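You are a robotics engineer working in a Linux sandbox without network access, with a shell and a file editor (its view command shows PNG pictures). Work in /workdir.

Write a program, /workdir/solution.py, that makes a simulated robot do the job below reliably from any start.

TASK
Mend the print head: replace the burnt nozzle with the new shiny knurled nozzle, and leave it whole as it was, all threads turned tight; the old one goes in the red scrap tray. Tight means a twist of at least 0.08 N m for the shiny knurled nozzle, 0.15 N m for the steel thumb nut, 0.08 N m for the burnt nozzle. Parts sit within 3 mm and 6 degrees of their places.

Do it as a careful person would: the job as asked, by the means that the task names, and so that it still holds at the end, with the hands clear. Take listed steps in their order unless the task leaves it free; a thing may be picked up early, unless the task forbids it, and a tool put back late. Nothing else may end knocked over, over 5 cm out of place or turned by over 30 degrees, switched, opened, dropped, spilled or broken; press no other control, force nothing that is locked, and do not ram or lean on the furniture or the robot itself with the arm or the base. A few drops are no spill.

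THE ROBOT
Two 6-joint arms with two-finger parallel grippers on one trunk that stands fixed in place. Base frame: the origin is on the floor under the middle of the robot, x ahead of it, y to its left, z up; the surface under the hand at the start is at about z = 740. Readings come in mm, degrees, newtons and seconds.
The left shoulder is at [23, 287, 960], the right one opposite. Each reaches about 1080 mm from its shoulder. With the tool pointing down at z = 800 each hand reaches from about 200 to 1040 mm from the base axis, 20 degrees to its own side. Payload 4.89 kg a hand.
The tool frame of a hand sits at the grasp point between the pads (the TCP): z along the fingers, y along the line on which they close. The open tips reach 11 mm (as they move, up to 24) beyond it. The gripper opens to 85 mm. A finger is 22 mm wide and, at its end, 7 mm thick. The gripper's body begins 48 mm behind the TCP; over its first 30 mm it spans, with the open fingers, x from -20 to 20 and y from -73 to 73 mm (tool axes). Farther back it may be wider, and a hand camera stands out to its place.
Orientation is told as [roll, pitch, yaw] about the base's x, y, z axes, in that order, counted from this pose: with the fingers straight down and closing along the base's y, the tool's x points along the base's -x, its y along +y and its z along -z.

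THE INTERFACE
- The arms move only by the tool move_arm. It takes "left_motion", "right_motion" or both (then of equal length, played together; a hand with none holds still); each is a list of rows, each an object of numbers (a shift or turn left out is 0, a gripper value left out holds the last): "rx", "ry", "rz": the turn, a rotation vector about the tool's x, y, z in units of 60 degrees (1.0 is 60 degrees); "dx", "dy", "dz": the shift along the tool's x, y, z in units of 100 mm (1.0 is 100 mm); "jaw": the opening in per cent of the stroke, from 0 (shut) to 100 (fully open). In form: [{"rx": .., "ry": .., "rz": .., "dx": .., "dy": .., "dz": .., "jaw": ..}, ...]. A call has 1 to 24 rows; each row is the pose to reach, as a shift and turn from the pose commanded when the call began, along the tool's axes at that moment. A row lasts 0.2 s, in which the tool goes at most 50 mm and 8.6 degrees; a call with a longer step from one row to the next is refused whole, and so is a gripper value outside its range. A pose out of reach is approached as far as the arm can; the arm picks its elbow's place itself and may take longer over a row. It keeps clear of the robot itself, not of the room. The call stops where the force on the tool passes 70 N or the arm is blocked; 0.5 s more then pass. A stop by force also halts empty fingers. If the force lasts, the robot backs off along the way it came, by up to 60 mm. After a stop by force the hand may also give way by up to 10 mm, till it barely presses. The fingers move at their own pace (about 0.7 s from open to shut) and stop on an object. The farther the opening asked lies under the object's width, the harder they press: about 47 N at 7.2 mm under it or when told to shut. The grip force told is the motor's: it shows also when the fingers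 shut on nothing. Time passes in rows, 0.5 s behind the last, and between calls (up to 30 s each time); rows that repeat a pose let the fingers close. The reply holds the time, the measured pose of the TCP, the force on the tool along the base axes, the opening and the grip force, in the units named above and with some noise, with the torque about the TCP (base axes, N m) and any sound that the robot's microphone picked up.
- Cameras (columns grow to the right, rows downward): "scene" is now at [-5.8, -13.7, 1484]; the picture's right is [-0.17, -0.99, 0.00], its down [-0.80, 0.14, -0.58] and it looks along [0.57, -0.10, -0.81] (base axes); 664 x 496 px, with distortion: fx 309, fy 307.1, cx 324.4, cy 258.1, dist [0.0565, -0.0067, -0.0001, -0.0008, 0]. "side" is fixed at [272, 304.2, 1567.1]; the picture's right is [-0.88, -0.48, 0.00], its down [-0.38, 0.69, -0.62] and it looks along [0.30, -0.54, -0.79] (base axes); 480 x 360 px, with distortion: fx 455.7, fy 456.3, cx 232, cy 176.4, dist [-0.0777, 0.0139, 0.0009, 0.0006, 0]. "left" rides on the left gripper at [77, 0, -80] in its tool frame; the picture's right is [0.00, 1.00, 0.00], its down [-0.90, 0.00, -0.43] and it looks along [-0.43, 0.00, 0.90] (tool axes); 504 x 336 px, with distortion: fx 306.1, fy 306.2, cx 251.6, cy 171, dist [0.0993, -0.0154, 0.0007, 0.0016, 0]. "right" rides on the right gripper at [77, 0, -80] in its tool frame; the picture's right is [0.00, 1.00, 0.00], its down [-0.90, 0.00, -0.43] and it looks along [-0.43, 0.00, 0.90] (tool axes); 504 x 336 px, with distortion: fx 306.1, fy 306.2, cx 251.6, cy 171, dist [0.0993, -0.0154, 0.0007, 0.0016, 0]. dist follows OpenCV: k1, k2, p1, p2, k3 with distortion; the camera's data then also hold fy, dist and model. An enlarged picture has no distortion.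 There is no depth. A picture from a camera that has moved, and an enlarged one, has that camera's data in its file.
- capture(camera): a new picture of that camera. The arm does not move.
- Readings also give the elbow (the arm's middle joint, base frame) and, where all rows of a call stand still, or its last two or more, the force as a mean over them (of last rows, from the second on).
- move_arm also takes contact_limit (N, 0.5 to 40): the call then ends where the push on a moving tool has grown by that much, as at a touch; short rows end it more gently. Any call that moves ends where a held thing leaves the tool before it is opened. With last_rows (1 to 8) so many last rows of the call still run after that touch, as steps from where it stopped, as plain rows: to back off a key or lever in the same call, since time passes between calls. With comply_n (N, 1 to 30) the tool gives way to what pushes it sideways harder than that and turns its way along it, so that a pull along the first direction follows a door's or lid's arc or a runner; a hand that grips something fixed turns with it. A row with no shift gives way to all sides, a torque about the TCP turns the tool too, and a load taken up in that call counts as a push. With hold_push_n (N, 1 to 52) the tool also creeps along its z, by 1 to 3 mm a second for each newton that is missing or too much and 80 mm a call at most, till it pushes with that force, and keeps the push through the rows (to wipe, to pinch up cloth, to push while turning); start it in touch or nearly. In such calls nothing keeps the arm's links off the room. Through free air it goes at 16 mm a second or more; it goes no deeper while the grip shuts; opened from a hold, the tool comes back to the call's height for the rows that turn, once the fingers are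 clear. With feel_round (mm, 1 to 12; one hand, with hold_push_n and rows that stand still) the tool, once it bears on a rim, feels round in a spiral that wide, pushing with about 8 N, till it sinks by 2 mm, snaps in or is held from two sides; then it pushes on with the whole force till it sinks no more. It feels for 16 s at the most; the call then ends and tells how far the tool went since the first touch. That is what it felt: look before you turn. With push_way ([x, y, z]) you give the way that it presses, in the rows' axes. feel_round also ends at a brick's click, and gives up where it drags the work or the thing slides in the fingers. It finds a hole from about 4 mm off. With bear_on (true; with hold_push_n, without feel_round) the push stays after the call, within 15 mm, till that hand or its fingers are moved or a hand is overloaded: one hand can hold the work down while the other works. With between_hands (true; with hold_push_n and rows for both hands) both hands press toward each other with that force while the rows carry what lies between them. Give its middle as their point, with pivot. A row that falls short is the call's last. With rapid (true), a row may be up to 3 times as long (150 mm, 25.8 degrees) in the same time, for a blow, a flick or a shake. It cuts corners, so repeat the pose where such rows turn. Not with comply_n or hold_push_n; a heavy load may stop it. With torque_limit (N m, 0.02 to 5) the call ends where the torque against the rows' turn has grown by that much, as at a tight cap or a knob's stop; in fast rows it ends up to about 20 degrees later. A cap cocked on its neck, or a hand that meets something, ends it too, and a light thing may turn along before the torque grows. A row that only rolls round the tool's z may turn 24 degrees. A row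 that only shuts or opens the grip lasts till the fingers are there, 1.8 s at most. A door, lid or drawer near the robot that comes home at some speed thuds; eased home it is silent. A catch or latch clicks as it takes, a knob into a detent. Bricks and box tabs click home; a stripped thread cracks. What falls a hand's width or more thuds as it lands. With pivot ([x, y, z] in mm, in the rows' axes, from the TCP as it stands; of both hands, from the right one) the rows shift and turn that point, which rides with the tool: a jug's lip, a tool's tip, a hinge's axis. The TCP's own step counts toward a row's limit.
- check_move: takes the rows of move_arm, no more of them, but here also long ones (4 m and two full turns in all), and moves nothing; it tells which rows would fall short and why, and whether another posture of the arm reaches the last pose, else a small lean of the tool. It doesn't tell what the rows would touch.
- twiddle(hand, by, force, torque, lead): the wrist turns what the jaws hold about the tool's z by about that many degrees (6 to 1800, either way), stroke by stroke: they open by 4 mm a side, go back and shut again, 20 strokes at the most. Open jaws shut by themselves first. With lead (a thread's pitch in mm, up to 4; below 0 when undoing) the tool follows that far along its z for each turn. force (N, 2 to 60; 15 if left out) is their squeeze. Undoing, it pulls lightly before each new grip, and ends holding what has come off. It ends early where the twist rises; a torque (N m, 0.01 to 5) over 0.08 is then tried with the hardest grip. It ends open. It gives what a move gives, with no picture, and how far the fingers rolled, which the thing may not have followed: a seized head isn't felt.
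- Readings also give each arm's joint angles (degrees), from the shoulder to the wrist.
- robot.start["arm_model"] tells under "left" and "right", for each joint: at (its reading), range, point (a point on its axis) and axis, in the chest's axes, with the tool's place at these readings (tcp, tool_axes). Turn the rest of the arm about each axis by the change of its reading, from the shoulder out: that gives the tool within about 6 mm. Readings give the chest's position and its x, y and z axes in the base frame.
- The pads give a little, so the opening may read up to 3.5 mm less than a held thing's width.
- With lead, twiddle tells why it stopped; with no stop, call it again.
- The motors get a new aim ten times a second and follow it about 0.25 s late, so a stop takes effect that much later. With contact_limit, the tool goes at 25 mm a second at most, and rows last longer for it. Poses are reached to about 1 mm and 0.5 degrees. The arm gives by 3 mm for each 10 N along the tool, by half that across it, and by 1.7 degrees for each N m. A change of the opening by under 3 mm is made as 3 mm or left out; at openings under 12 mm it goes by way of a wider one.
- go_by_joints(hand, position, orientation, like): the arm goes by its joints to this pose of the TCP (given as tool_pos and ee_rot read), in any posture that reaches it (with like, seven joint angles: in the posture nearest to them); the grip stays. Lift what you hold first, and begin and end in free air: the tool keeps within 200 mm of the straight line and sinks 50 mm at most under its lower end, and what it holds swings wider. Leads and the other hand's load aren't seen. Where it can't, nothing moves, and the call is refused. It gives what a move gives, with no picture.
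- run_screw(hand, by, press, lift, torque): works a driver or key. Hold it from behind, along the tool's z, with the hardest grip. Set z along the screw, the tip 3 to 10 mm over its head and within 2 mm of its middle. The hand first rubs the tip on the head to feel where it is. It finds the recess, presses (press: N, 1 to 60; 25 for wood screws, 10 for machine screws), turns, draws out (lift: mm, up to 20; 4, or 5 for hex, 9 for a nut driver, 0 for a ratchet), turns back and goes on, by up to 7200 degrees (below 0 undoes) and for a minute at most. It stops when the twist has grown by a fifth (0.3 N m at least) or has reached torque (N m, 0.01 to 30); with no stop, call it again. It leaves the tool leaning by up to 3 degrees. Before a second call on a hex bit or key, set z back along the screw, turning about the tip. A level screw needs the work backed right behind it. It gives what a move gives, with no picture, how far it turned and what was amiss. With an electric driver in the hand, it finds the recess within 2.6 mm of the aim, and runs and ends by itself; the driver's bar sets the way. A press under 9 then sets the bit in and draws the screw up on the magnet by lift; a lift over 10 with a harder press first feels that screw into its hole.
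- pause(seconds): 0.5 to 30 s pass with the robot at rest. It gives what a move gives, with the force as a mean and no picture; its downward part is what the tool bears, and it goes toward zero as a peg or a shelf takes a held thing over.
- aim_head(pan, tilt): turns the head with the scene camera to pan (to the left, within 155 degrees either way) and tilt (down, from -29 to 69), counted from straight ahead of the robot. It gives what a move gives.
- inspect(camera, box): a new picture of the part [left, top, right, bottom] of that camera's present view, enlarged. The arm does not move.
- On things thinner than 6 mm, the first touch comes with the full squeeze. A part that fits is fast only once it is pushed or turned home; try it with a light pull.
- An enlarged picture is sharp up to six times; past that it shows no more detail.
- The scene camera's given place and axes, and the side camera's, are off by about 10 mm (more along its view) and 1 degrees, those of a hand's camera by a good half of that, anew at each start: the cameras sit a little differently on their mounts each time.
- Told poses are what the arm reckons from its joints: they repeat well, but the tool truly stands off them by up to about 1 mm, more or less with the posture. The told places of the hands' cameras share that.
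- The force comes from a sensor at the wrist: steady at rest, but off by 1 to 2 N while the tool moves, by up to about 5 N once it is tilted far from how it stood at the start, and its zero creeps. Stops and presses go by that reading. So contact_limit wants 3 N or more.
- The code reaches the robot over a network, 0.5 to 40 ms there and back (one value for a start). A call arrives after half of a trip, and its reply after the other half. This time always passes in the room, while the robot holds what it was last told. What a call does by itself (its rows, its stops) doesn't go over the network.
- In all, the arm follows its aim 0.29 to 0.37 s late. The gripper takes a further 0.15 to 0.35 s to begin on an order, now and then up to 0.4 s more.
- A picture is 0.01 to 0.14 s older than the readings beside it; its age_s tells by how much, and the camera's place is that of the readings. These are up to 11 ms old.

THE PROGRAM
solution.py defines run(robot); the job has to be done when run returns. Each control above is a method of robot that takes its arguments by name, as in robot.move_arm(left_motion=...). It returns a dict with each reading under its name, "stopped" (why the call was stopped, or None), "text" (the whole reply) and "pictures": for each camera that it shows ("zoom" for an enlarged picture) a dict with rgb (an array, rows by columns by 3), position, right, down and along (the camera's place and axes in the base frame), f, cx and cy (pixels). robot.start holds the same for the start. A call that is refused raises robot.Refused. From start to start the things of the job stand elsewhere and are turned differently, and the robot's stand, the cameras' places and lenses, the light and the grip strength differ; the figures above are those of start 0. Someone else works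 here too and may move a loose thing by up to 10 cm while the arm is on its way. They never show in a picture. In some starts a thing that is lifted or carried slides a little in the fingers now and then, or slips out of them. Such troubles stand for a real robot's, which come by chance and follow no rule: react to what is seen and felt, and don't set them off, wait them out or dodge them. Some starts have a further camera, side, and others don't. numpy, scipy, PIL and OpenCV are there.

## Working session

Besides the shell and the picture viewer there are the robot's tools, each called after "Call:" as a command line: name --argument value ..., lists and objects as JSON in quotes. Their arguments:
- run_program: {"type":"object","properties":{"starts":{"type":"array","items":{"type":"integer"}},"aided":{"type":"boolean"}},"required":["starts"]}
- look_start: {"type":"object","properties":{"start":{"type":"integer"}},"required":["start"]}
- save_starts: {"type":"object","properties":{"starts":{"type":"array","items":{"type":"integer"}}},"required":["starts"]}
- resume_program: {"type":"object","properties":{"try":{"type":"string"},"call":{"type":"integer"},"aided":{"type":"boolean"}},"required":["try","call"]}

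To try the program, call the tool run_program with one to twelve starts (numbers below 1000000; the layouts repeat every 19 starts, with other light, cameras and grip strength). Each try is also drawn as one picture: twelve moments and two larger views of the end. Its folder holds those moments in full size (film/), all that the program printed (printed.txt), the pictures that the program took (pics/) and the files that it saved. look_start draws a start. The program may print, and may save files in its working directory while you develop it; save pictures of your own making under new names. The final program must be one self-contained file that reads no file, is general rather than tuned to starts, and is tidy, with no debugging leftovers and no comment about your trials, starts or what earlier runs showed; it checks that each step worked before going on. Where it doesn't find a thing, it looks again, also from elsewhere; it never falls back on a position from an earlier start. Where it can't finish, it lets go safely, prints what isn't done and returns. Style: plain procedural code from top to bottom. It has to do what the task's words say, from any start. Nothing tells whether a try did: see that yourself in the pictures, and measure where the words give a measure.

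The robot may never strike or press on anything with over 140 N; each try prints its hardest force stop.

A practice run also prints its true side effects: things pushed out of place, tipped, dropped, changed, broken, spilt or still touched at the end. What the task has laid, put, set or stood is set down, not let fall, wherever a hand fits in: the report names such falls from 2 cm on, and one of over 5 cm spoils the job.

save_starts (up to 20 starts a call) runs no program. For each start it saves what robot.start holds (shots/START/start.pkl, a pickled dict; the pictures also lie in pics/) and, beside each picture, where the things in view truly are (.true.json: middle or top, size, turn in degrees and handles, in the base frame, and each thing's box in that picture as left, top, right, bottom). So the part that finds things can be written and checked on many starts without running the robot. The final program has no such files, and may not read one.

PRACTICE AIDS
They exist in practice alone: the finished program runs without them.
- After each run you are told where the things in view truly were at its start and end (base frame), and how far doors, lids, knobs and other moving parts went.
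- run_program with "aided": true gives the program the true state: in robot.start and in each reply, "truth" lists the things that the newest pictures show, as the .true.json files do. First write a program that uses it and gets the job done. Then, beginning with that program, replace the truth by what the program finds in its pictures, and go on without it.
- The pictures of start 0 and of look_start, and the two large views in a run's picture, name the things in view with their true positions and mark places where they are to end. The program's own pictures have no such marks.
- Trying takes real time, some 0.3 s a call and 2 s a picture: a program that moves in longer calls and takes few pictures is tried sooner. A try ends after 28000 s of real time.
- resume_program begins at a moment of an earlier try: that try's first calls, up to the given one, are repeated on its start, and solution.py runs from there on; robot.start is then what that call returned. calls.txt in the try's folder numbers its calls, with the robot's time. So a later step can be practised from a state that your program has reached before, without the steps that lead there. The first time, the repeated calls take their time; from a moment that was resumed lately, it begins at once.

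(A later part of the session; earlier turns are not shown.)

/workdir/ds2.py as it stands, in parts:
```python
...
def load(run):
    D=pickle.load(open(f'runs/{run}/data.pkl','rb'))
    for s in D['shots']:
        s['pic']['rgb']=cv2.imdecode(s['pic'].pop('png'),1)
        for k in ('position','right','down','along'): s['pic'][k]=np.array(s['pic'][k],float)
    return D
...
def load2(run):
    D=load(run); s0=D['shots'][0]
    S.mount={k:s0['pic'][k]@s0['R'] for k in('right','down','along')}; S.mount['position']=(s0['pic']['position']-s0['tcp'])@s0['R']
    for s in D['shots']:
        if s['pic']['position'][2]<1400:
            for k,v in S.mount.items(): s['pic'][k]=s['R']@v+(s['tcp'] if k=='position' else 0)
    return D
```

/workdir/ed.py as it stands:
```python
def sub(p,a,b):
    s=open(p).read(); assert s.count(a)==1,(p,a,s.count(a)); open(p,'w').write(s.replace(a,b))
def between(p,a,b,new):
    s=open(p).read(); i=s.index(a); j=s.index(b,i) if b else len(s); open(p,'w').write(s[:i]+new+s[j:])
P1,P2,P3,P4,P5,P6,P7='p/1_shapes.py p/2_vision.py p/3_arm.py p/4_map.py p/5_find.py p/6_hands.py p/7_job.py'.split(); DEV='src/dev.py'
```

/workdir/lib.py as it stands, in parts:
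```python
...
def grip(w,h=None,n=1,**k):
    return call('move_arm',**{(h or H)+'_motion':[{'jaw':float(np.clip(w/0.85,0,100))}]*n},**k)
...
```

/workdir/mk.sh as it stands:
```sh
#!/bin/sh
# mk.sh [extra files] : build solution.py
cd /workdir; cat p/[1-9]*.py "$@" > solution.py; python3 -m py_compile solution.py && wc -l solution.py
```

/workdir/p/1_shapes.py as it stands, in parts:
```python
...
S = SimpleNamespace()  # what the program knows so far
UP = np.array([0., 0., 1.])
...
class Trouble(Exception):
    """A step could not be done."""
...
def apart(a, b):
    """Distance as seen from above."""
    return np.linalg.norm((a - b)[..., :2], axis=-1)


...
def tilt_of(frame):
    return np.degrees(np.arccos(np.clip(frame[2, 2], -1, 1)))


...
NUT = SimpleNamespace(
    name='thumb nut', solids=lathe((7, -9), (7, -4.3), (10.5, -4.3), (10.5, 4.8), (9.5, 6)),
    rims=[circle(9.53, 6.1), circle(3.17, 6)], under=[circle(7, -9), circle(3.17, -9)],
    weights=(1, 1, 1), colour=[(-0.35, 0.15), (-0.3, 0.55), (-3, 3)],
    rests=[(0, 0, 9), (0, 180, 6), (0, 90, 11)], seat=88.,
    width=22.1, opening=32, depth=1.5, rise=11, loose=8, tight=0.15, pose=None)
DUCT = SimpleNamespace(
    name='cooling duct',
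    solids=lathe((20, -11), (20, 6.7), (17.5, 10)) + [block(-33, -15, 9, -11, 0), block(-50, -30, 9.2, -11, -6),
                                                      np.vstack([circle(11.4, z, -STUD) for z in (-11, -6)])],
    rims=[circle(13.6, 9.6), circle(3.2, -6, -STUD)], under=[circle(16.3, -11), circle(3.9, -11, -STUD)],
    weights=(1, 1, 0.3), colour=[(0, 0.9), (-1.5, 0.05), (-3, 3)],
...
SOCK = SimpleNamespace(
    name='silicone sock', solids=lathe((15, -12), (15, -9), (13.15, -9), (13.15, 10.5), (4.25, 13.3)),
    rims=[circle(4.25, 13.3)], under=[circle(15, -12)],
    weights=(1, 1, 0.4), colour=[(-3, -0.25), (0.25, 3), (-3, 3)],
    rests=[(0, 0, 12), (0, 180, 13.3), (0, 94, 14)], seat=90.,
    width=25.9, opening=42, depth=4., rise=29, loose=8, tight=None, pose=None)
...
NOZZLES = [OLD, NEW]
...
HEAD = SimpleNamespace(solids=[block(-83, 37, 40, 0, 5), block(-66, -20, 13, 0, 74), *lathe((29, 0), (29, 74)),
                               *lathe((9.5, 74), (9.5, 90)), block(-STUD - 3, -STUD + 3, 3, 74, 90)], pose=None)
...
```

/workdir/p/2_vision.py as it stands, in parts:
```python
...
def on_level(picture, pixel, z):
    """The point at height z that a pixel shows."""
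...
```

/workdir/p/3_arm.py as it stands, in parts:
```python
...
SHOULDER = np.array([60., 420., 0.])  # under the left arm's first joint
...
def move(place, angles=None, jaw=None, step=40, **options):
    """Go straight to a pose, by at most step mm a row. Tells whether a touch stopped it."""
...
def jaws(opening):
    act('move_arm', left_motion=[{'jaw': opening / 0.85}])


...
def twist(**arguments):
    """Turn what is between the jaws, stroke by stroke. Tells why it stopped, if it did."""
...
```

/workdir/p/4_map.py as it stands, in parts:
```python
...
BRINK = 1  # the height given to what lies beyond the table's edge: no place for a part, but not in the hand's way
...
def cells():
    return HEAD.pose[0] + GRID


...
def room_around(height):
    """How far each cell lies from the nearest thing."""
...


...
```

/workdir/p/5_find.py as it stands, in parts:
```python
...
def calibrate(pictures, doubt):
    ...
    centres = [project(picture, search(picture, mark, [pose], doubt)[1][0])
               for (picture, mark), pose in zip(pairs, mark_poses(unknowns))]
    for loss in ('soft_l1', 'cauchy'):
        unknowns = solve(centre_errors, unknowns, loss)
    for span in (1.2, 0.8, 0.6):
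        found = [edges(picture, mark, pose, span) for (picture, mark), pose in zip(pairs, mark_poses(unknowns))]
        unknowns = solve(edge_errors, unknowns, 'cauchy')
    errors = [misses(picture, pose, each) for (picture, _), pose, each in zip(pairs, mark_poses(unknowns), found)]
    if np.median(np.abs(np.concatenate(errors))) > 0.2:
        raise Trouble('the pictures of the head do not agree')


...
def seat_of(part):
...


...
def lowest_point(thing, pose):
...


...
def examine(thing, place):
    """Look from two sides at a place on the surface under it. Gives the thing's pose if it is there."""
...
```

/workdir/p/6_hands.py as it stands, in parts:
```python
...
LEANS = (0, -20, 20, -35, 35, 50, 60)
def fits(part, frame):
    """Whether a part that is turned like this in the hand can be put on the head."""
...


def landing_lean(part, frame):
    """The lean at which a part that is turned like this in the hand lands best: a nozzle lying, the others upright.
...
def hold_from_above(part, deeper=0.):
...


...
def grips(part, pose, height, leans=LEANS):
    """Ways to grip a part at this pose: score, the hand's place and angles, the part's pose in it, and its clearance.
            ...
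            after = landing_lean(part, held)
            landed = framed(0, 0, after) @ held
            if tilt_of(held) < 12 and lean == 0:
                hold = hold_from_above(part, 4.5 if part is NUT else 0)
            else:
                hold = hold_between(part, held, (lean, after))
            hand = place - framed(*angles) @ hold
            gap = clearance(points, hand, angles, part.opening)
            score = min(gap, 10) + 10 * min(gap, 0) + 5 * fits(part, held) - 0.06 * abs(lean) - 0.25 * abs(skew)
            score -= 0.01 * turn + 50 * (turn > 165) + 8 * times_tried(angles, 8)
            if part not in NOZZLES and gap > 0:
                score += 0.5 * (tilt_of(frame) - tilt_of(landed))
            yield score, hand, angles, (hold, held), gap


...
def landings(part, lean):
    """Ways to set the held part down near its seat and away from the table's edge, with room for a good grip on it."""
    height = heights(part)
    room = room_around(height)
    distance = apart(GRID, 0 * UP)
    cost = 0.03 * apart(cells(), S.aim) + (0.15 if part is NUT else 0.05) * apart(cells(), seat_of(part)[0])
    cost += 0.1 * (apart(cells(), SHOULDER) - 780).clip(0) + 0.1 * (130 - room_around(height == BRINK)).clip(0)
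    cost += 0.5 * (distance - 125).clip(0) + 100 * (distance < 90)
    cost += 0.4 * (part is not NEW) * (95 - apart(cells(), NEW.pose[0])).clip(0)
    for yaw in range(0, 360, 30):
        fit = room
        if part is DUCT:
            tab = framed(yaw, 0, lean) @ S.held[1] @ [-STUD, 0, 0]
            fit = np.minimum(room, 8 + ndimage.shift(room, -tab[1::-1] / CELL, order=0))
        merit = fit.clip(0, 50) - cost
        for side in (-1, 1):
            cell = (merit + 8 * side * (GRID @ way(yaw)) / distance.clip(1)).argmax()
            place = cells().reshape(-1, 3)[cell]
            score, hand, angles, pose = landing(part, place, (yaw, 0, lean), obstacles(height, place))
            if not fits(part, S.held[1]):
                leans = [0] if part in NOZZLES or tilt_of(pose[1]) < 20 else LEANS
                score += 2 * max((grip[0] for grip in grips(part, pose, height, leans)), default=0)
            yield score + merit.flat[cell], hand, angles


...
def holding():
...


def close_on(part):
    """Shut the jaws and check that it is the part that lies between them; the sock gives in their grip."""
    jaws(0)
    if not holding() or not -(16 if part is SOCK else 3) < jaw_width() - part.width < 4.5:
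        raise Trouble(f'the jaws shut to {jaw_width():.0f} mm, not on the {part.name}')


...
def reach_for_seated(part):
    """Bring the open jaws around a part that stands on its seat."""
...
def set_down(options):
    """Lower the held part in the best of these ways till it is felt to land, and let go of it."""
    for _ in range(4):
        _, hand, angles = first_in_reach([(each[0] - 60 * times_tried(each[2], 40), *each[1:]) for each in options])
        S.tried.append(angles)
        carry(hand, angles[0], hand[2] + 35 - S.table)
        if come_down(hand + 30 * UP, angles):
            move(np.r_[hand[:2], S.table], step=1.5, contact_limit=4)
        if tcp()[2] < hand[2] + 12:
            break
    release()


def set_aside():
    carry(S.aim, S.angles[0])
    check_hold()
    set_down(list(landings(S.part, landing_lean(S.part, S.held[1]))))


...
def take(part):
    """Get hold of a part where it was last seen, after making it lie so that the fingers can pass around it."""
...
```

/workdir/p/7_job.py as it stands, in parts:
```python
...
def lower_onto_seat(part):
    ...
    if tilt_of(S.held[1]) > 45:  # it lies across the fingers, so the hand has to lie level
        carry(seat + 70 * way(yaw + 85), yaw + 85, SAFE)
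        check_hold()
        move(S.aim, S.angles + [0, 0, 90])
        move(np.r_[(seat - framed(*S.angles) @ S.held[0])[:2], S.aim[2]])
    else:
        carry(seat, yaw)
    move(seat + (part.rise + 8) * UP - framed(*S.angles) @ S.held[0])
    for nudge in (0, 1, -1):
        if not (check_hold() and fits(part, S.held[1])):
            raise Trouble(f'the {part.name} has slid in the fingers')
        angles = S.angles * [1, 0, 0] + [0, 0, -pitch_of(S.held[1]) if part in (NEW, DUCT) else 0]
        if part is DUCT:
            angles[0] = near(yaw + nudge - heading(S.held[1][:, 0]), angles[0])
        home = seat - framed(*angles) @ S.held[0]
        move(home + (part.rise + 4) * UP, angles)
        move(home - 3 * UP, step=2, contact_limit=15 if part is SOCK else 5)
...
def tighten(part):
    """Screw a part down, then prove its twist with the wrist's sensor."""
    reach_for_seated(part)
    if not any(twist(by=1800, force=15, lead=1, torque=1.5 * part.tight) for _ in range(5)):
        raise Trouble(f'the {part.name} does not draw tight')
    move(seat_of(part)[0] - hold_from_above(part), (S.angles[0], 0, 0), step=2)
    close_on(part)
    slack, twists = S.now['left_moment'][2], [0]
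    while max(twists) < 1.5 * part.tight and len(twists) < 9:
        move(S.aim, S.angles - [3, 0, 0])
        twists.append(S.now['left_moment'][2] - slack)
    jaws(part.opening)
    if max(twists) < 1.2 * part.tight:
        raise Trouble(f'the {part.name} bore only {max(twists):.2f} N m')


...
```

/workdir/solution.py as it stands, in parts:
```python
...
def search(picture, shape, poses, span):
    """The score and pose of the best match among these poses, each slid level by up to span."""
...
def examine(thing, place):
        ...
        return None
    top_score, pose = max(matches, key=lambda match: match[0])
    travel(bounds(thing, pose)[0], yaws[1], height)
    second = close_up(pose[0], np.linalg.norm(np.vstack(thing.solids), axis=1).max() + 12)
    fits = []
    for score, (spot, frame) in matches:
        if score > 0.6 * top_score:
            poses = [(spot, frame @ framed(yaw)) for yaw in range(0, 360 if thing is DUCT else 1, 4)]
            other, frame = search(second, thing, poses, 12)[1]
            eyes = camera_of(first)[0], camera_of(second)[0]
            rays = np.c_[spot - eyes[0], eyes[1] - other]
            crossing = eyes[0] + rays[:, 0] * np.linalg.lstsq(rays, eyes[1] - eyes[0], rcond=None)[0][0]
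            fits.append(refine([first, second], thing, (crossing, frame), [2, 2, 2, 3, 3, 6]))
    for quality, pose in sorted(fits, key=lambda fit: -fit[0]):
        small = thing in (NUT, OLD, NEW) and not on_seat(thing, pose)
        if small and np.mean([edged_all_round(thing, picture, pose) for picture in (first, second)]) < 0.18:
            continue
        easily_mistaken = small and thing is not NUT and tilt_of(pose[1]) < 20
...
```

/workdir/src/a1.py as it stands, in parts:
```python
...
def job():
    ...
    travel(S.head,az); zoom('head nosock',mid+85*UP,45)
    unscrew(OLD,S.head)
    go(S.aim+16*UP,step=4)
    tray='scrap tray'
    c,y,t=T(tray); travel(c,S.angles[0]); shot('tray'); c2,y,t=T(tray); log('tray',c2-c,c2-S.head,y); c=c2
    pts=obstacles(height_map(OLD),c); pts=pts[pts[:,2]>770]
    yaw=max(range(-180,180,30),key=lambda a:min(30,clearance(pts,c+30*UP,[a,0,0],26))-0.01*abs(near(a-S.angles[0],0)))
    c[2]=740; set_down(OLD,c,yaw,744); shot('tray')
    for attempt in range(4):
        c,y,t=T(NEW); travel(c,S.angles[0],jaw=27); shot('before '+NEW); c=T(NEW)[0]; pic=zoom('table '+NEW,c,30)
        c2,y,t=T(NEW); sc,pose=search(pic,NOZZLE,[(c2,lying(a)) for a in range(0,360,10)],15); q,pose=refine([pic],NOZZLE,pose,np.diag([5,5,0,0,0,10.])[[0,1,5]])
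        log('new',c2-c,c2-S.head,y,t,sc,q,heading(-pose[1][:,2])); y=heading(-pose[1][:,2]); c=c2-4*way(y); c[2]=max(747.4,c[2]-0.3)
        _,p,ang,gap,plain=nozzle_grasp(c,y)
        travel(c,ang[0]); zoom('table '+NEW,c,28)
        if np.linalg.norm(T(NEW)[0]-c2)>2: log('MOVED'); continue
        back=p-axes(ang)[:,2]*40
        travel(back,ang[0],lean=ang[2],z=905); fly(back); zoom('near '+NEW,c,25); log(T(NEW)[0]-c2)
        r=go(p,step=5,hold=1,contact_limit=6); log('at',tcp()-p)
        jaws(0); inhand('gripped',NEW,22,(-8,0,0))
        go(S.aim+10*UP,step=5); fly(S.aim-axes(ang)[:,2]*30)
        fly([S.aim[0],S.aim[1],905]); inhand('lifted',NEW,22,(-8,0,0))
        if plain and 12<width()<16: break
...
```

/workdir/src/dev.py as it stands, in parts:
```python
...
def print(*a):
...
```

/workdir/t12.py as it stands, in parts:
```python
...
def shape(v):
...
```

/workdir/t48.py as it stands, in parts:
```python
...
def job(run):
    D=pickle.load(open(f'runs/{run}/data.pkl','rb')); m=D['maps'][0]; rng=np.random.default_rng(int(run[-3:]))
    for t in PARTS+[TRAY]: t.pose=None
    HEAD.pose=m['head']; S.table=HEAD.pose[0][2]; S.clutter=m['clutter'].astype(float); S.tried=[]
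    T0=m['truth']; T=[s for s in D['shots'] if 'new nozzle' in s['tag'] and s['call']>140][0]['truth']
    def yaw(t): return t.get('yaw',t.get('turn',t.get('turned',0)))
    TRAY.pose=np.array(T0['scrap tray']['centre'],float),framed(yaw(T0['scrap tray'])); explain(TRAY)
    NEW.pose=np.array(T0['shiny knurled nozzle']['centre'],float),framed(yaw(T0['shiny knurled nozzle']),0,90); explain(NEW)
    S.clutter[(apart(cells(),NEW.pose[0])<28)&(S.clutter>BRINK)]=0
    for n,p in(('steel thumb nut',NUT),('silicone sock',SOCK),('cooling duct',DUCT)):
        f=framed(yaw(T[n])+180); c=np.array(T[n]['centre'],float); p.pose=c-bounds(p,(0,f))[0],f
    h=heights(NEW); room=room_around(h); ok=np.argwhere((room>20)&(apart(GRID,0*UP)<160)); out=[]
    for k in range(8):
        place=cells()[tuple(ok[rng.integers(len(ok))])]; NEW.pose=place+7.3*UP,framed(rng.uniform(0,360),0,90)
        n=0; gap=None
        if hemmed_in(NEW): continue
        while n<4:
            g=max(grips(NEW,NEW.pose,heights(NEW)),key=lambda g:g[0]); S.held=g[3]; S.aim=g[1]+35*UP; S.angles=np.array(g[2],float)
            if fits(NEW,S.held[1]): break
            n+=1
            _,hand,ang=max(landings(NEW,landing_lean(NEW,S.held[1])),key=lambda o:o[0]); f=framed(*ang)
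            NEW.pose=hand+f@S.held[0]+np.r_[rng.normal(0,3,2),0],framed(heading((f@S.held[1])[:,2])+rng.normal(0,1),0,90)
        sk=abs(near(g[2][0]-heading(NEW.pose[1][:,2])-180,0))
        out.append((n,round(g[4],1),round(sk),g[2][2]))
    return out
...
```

```bash
cd /workdir && python3 - <<'E'
from ed import *
# regrip planning
sub(P6,'''    cost += 0.5 * (distance - 125).clip(0) + 100 * (distance < 90)
''','''    regrip = not fits(part, S.held[1])
    cost += 0.5 * (distance - 125).clip(0) + 100 * (distance < (110 if regrip else 90))
''')
sub(P6,'''            if not fits(part, S.held[1]):
                leans = [0] if part in NOZZLES or tilt_of(pose[1]) < 20 else LEANS
                score += 2 * max((grip[0] for grip in grips(part, pose, height, leans)), default=0)
''','''            if regrip:
                leans = [0] if part in NOZZLES or tilt_of(pose[1]) < 20 else LEANS
                score += 2 * max(grip[0] + 20 * fits(part, grip[3][1]) for grip in grips(part, pose, height, leans))
''')
sub(P6,'''10 * min(gap, 0) + 5 * fits(part, held)''','''10 * min(gap, 0) + 7 * fits(part, held)''')
# limited closure
sub(P6,'''    """Shut the jaws and check that it is the part that lies between them; the sock gives in their grip."""
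    jaws(0)
    if not holding() or not -(16 if part is SOCK else 3) <''','''    """Grip a part, no tighter than the full squeeze needs, and check its width; the sock gives in the grip."""
    jaws(part.width - 9)
    if not holding() or not -(10 if part is SOCK else 3) <''')
sub(P7,'for nudge in (0, 1, -1):','for nudge in (0, -1, 1):')
sub(P7,'''    """Screw a part down, then prove its twist with the wrist's sensor."""
    reach_for_seated(part)
    if not any(twist(by=1800, force=15, lead=1, torque=1.5 * part.tight) for _ in range(5)):
        raise Trouble(f'the {part.name} does not draw tight')
    move(seat_of(part)[0] - hold_from_above(part), (S.angles[0], 0, 0), step=2)
''','''    """Screw a part down, with the fingers following it, then prove its twist with the wrist's sensor."""
    reach_for_seated(part)
    home = seat_of(part)[0] - hold_from_above(part)
    for _ in range(5):
        if twist(by=1800, force=15, lead=1, torque=1.5 * part.tight):
            break
        move(np.r_[home[:2], min(S.aim[2], home[2] + 3)], S.angles * [1, 0, 0])
    else:
        raise Trouble(f'the {part.name} does not draw tight')
    move(home, S.angles * [1, 0, 0], step=2)
''')
sub(P5,'np.concatenate(errors))) > 0.2:','np.concatenate(errors))) > 0.26:')
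E
grep -n "def landings" -A 3 p/6_hands.py | head -3; time timeout 570 python3 t48.py
```

```text
84:def landings(part, lean):
85-    """Ways to set the held part down near its seat and away from the table's edge, with room for a good grip on it."""
86-    height = heights(part)
211 regrips [146  61   3   0   1] gap pct [0.4  1.4  5.45 8.9 ] skewed 0.2559241706161137 lean (array([0.]), array([211]))
real	1m59.505s
user	3m50.147s
sys	0m2.841s
```

```bash
cd /workdir && for r in runs/044_start12[1-6]; do awk '/release new nozzle low [67][0-9]/{f=1; printf "rel %s | ", $NF} /Done: screw in/{f=0} f&&/twiddle/{match($0,/z [0-9.]+/); z=substr($0,RSTART+2,RLENGTH-2); match($0,/rolled: [0-9]+/); printf "%s(%s) ", z, substr($0,RSTART+8,RLENGTH-8)}' $r/log.txt; echo; done; for r in runs/04[124]_start*; do awk '/proof/{v=$(NF-1)} /Done: screw/{printf "%s ", v}' $r/log.txt; echo -n "| "; done
```

```text
rel 5.17] | 857.7(1050) 857.4(379) 
rel 4.06] | 856.3(1050) 856.0(380) 
rel 3.77] | 856.1(1050) 855.9(387) 
rel ] | 857.1(1050) 856.9(380) 
rel 3.98] | 855.2(1050) 853.9(384) 
rel 4.82] | 857.3(1050) 856.2(380) 
0.16 0.24 | 0.16 0.38 | 0.16 0.31 | 0.25 0.37 | 0.15 0.44 | 0.14 0.27 | 0.12 0.32 | 0.14 0.37 | 0.15 0.34 | 0.16 0.47 | 0.12 0.3 | 0.12 0.28 | 0.2 0.23 | 0.15 0.24 | 0.15 0.35 | 0.16 0.25 | 0.16 0.45 | 0.14 0.28 | 0.14 0.34 | 0.19 0.35 | 0.16 0.4 | 0.14 0.4 | 0.13 0.26 | 0.1 0.27 | 0.15 0.37 | 0.15 0.35 | 0.16 0.29 | 0.17 0.34 | 
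```

```bash
cd /workdir && for s in 044_start126 042_start111 042_start115; do awk '/release new nozzle low [67][0-9]/{f=1} /Done: screw in/{f=0} f&&(/twiddle/||/proof/)' runs/$s/log.txt | sed 's/stops so far: 1, the hardest at 92 N//' | cut -c1-220; echo; done
```

```text
[195 736]     twiddle  | fingers rolled: 1050.0 | strokes: 7 F [0.2, -0.2, 0.6] M 0.02 w 22.0 z 857.3 
[196 782]     twiddle  | fingers rolled: 380.0 | strokes: 5 | stopped: the twist at the wrist rose to the torque asked for F [0.3, 0.4, 0.5] M 0.0 w 22.4 z 856.2 
[197 783]    proof 0.01 22.4
[199 786]    proof 0.14 14.7

[195 724]     twiddle fingers rolled: 1050.0 | strokes: 7 F [-1.3, -1.1, 0.5] M 0.0 w 22.4 z 856.8 
[196 770]     twiddle fingers rolled: 382.0 | strokes: 5 | stopped: the twist at the wrist rose to the torque asked for F [-0.6, -0.9, 0.7] M 0.0 w 21.9 z 856.3 
[197 771]    proof -0.01 21.9
[199 773]    proof 0.12 14.8

[211 779]     twiddle fingers rolled: 1050.0 | strokes: 7 F [1.0, 1.0, 0.6] M -0.04 w 22.4 z 856.4 
[212 825]     twiddle fingers rolled: 381.0 | strokes: 5 | stopped: the twist at the wrist rose to the torque asked for F [1.5, 1.1, 1.3] M -0.04 w 22.4 z 855.7 
[213 826]    proof -0.02 22.4
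[215 828]    proof 0.12 14.8
```

```bash
cd /workdir && awk '/release new nozzle low [67][0-9]/{f=1} /Done: screw in/{f=0} f&&(/twiddle/||/proof/)' runs/044_start128/log.txt | cut -c1-200
python3 - <<'E'
from ed import *
sub(P6,'''def landings(part, lean):
    """Ways to set the held part down near its seat and away from the table's edge, with room for a good grip on it."""
''','''def landings(part, lean, shun):
    """Ways to set the held part down near its seat and away from the table's edge, with room for a good grip on it,
    and at least shun mm from where it was taken."""
''')
sub(P6,'''100 * (distance < (110 if regrip else 90))
''','''100 * (distance < (110 if regrip else 90))
    cost += 100 * (apart(cells(), part.pose[0]) < shun)
''')
sub(P6,'def set_aside():','def set_aside(shun=0):')
sub(P6,'landing_lean(S.part, S.held[1]))))','landing_lean(S.part, S.held[1]), shun)))')
sub(P7,'''    for _ in range(4):
        take(part)
        if fits(part, S.held[1]):
            return
        set_aside()
''','''    for attempt in range(4):
        take(part)
        if fits(part, S.held[1]):
            return
        set_aside(shun=30 * attempt)
''')
E
sed -i 's/landing_lean(NEW,S.held\[1\]))/landing_lean(NEW,S.held[1]),30*(n-1))/' t48.py; time timeout 570 python3 t48.py
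```

```text
[194 732]     twiddle fingers rolled: 1050.0 | strokes: 7 F [0.1, -0.9, -0.2] M -0.02 w 22.4 z 855.2 
[195 776]     twiddle fingers rolled: 383.0 | strokes: 5 | stopped: the twist at the wrist rose to the torque asked for F [-0.6, -1.1, -0.4] M -0.04 w 22.4 z 854.8 
[196 777]    proof -0.02 22.4
[198 780]    proof 0.1 14.7
212 regrips [145  63   2   2] gap pct [0.41 1.51 5.67 8.9 ] skewed 0.25471698113207547 lean (array([0.]), array([212]))
real	2m6.909s
user	4m0.555s
sys	0m3.253s
```

```bash
cd /workdir && cat > t49.py <<'E'
exec(open('ds2.py').read())
import json
D=load2('044_start202'); s=D['shots'][-1]; S.mount_error=s['err']; HEAD.pose=s['head']; S.table=HEAD.pose[0][2]; S.table_tone=D['maps'][0]['tone']
def pic(run,n):
    p=json.load(open(f'runs/{run}/pics/{n}_zoom.json')); p={k:(np.array(v,float) if isinstance(v,list) else v) for k,v in p.items()}
    p['rgb']=cv2.imread(f'runs/{run}/pics/{n}_zoom.png')[:,:,::-1].copy(); return p
travel=lambda *a,**k:None; S.held=None; S.angles=np.zeros(3)
_pl=plausible; _rf=refine
def refine(*a):
    q,p=_rf(*a); print('   q %.2f'%q,p[0].round(),'tilt %.0f'%tilt_of(p[1]),'low %.1f'%(lowest_point(DUCT,p)-S.table),_pl(DUCT,p)); return q,p
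for a,b in((380,383),(428,432),(450,453),(533,537),(555,558)):
    q=[pic('043_start202',a),pic('043_start202',b)]; place=on_level(q[0],np.array(q[0]['rgb'].shape[1::-1])/2,S.table+10)-10*UP
    close_up=lambda *a:q.pop(0)
    print(a,place.round()); print('  ->',examine(DUCT,place) is not None)
E
timeout 300 python3 t49.py
```

```text
380 [341. 131. 740.]
   q 0.34 [357. 123. 760.] tilt 90 low -46.1 False
   q 0.25 [356. 125. 762.] tilt 89 low 1.5 True
   q 0.33 [356. 123. 760.] tilt 90 low -45.5 False
  -> False
428 [342. 136. 740.]
   q 0.35 [357. 123. 761.] tilt 90 low -44.7 False
   q 0.35 [357. 123. 761.] tilt 90 low -44.9 False
  -> False
450 [343. 127. 740.]
   q 0.39 [358. 123. 761.] tilt 90 low 0.1 True
   q 0.25 [358. 125. 763.] tilt 89 low -36.9 False
   q 0.38 [358. 123. 760.] tilt 90 low 0.1 True
  -> True
533 [339. 141. 740.]
   q 0.31 [357. 125. 760.] tilt 90 low -45.0 False
   q 0.31 [357. 125. 760.] tilt 90 low -43.0 False
  -> False
555 [341. 128. 740.]
   q 0.37 [357. 125. 761.] tilt 90 low 0.1 True
   q 0.24 [358. 126. 761.] tilt 91 low -44.5 False
   q 0.41 [357. 125. 761.] tilt 90 low 0.3 True
  -> True
```

```bash
cd /workdir && python3 - <<'E'
from ed import *
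sub(P5,'''            other, frame = search(second, thing, poses, 12)[1]
''','''            poses = [pose for pose in poses if lowest_point(thing, pose) > place[2] - 12]
            other, frame = search(second, thing, poses, 12)[1]
''')
E
timeout 300 python3 t49.py | grep -- '->' | tr '\n' ' '; sed -n 478,505p runs/043_start210/calls.txt | paste - - - - - - -
cat > src/push.py <<'E'
import numpy as np
def run(robot):
    def show(r): print(r['stopped'], r['left_tool_pos'], r['left_contact_force'])
    show(robot.start)
    if RISE: show(robot.move_arm(left_motion=[{'dz':RISE*0.145}]*2))
    show(robot.move_arm(left_motion=[{'dy':-0.46,'dz':-RISE*0.46}]*2))
    show(robot.move_arm(left_motion=[{'dz':-0.4},{'dz':-0.8},{'dz':-1.0,'jaw':100},{'dz':-1.0}]))
    robot.capture(camera='left')
E
(echo "RISE=0"; cat src/push.py) > solution.py
```

```text
  -> True   -> True   -> True   -> True   -> True 478 1401.0 s move_arm	479 1401.0 s capture	480 1404.3 s move_arm	481 1404.3 s capture	482 1408.3 s move_arm	483 1408.3 s inspect	484 1416.6 s move_arm
485 1416.6 s inspect	486 1423.8 s move_arm	487 1423.8 s capture	488 1427.1 s move_arm	489 1427.1 s capture	490 1430.4 s move_arm	491 1430.4 s capture
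492 1433.6 s move_arm	493 1433.6 s capture	494 1437.8 s move_arm	495 1440.2 s move_arm	496 1443.0 s move_arm	497 1445.1 s move_arm	498 1446.1 s move_arm
499 1447.4 s move_arm	500 1448.6 s move_arm	501 1450.1 s move_arm	502 1450.1 s inspect	503 1459.2 s move_arm	504 1459.2 s inspect	505 1463.8 s check_move
```

Call:
resume_program --try "043_start202" --call 427

```text
start 202: the program ran to its end; ended at 1327 s after 3 calls; force stops 0; side effects: none; picture: runs/045_start202/film.png
truly, at the start (base frame, mm): cooling duct middle [515.0, 40.0, 824.0], turned -90.0 degrees; shiny knurled nozzle middle [422.0, 93.0, 747.0], turned -91.0 degrees; silicone sock middle [515.0, 63.0, 831.0], turned -90.0 degrees; steel thumb nut middle [515.0, 9.0, 826.0], turned -90.0 degrees; burnt nozzle middle [515.0, 63.0, 831.0], turned -90.0 degrees; red scrap tray top [613.0, -4.0, 744.0], turned 5.0 degrees; print head leaflet middle [779.0, -15.0, 873.0], turned -90.0 degrees; ring gear middle [560.0, -190.0, 746.0], turned -90.0 degrees; sun gear middle [442.0, -180.0, 776.0], turned -90.0 degrees; scrap tray middle [613.0, -4.0, 752.0], turned 5.0 degrees; hand crank middle [440.0, -277.0, 757.0], turned -94.0 degrees; planet gear middle [373.0, -145.0, 751.0], turned -90.0 degrees; nozzle stand middle [400.0, -45.0, 752.0], turned -90.0 degrees; planet gear middle [373.0, -220.0, 751.0], turned -79.0 degrees; gearbox base middle [555.0, -376.0, 769.0], turned -90.0 degrees; planet gear middle [373.0, -295.0, 751.0], turned -68.0 degrees
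truly, at the end (base frame, mm): cooling duct middle [343.0, 150.0, 750.0], turned 165.0 degrees; shiny knurled nozzle middle [515.0, 63.0, 831.0], turned 168.0 degrees; silicone sock middle [515.0, 63.0, 831.0], turned -108.0 degrees; steel thumb nut middle [503.0, -68.0, 747.0], turned -135.0 degrees; burnt nozzle middle [614.0, -3.0, 761.0], turned -48.0 degrees; red scrap tray top [613.0, -4.0, 744.0], turned 6.0 degrees; nozzle stand middle [400.0, -45.0, 752.0], turned -90.0 degrees; planet gear middle [373.0, -145.0, 751.0], turned -90.0 degrees; scrap tray middle [613.0, -4.0, 752.0], turned 6.0 degrees; skate bearing middle [370.0, -533.0, 755.0], turned -90.0 degrees; sun gear middle [442.0, -180.0, 776.0], turned -90.0 degrees; brass thumb nut middle [445.0, -575.0, 748.0], turned 90.0 degrees; skate bearing middle [370.0, -479.0, 755.0], turned -90.0 degrees; brass thumb nut middle [445.0, -515.0, 748.0], turned 90.0 degrees; bearing stand middle [370.0, -560.0, 748.0], turned -90.0 degrees; shaft cap middle [440.0, -450.0, 747.0], turned 90.0 degrees
None [349.4, 91.0, 797.0] [0.4, 0.1, 0.7]
None [360.6, 135.4, 796.5] [0.5, 0.0, 0.3]
None [360.3, 135.5, 896.4] [0.7, 0.2, -0.2]
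```

```bash
cd /workdir && sed -i "s/    if RISE: show(robot.move_arm(left_motion=\[{'dz':RISE\*0.145}\]\*2))/    show(robot.move_arm(left_motion=[{'dz':RISE*0.145+LOW\/100}]*2))/" src/push.py && (echo "RISE=0;LOW=1.5"; cat src/push.py) > solution.py && grep -c LOW solution.py
```

```text
2
```

Call:
resume_program --try "043_start202" --call 427

```text
start 202: the program ran to its end; ended at 1328 s after 4 calls; force stops 0; side effects: none; picture: runs/046_start202/film.png
truly, at the start (base frame, mm): cooling duct middle [515.0, 40.0, 824.0], turned -90.0 degrees; shiny knurled nozzle middle [422.0, 93.0, 747.0], turned -91.0 degrees; silicone sock middle [515.0, 63.0, 831.0], turned -90.0 degrees; steel thumb nut middle [515.0, 9.0, 826.0], turned -90.0 degrees; burnt nozzle middle [515.0, 63.0, 831.0], turned -90.0 degrees; red scrap tray top [613.0, -4.0, 744.0], turned 5.0 degrees; print head leaflet middle [779.0, -15.0, 873.0], turned -90.0 degrees; ring gear middle [560.0, -190.0, 746.0], turned -90.0 degrees; sun gear middle [442.0, -180.0, 776.0], turned -90.0 degrees; scrap tray middle [613.0, -4.0, 752.0], turned 5.0 degrees; hand crank middle [440.0, -277.0, 757.0], turned -94.0 degrees; planet gear middle [373.0, -145.0, 751.0], turned -90.0 degrees; nozzle stand middle [400.0, -45.0, 752.0], turned -90.0 degrees; planet gear middle [373.0, -220.0, 751.0], turned -79.0 degrees; gearbox base middle [555.0, -376.0, 769.0], turned -90.0 degrees; planet gear middle [373.0, -295.0, 751.0], turned -68.0 degrees
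truly, at the end (base frame, mm): cooling duct middle [343.0, 150.0, 750.0], turned 166.0 degrees; silicone sock middle [515.0, 63.0, 831.0], turned -108.0 degrees; steel thumb nut middle [503.0, -68.0, 747.0], turned -135.0 degrees; burnt nozzle middle [614.0, -3.0, 761.0], turned -48.0 degrees; red scrap tray top [613.0, -4.0, 744.0], turned 6.0 degrees; nozzle stand middle [400.0, -45.0, 752.0], turned -90.0 degrees; planet gear middle [373.0, -145.0, 751.0], turned -90.0 degrees; scrap tray middle [613.0, -4.0, 752.0], turned 6.0 degrees; skate bearing middle [370.0, -533.0, 755.0], turned -90.0 degrees; sun gear middle [442.0, -180.0, 776.0], turned -90.0 degrees; brass thumb nut middle [445.0, -575.0, 748.0], turned 90.0 degrees; skate bearing middle [370.0, -479.0, 755.0], turned -90.0 degrees; brass thumb nut middle [445.0, -515.0, 748.0], turned 90.0 degrees; bearing stand middle [370.0, -560.0, 748.0], turned -90.0 degrees; shaft cap middle [440.0, -450.0, 747.0], turned 90.0 degrees; planet gear middle [373.0, -220.0, 751.0], turned -79.0 degrees
None [349.4, 91.0, 797.0] [0.4, 0.1, 0.7]
None [349.4, 90.9, 795.0] [-0.2, 0.5, 0.4]
None [360.1, 135.4, 795.2] [0.4, 0.4, 0.0]
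None [360.4, 135.6, 895.4] [0.6, -0.7, 0.4]
```

```bash
cd /workdir && python3 - <<'E'
from ed import *
sub(P6,'''    cost = 0.03 * apart(cells(), S.aim) + (0.15 if part is NUT else 0.05) * apart(cells(), seat_of(part)[0])
    cost += 0.1 * (apart(cells(), SHOULDER) - 780).clip(0) + 0.1 * (130 - room_around(height == BRINK)).clip(0)
    regrip = not fits(part, S.held[1])
''','''    regrip = not fits(part, S.held[1])
    cost = 0.03 * apart(cells(), S.aim) + (0.15 if part is NUT else 0.05) * apart(cells(), seat_of(part)[0])
    cost += 0.1 * (apart(cells(), SHOULDER) - 780).clip(0)
    cost += (0.2 if regrip else 0.1) * (130 - room_around(height == BRINK)).clip(0)
''')
E
timeout 500 python3 t48.py; awk 'length>120' p/*.py | wc -l; ./mk.sh src/dev.py
```

```text
212 regrips [146  62   3   0   1] gap pct [0.41 1.51 5.52 8.75] skewed 0.2358490566037736 lean (array([0.]), array([212]))
0
1441 solution.py
```

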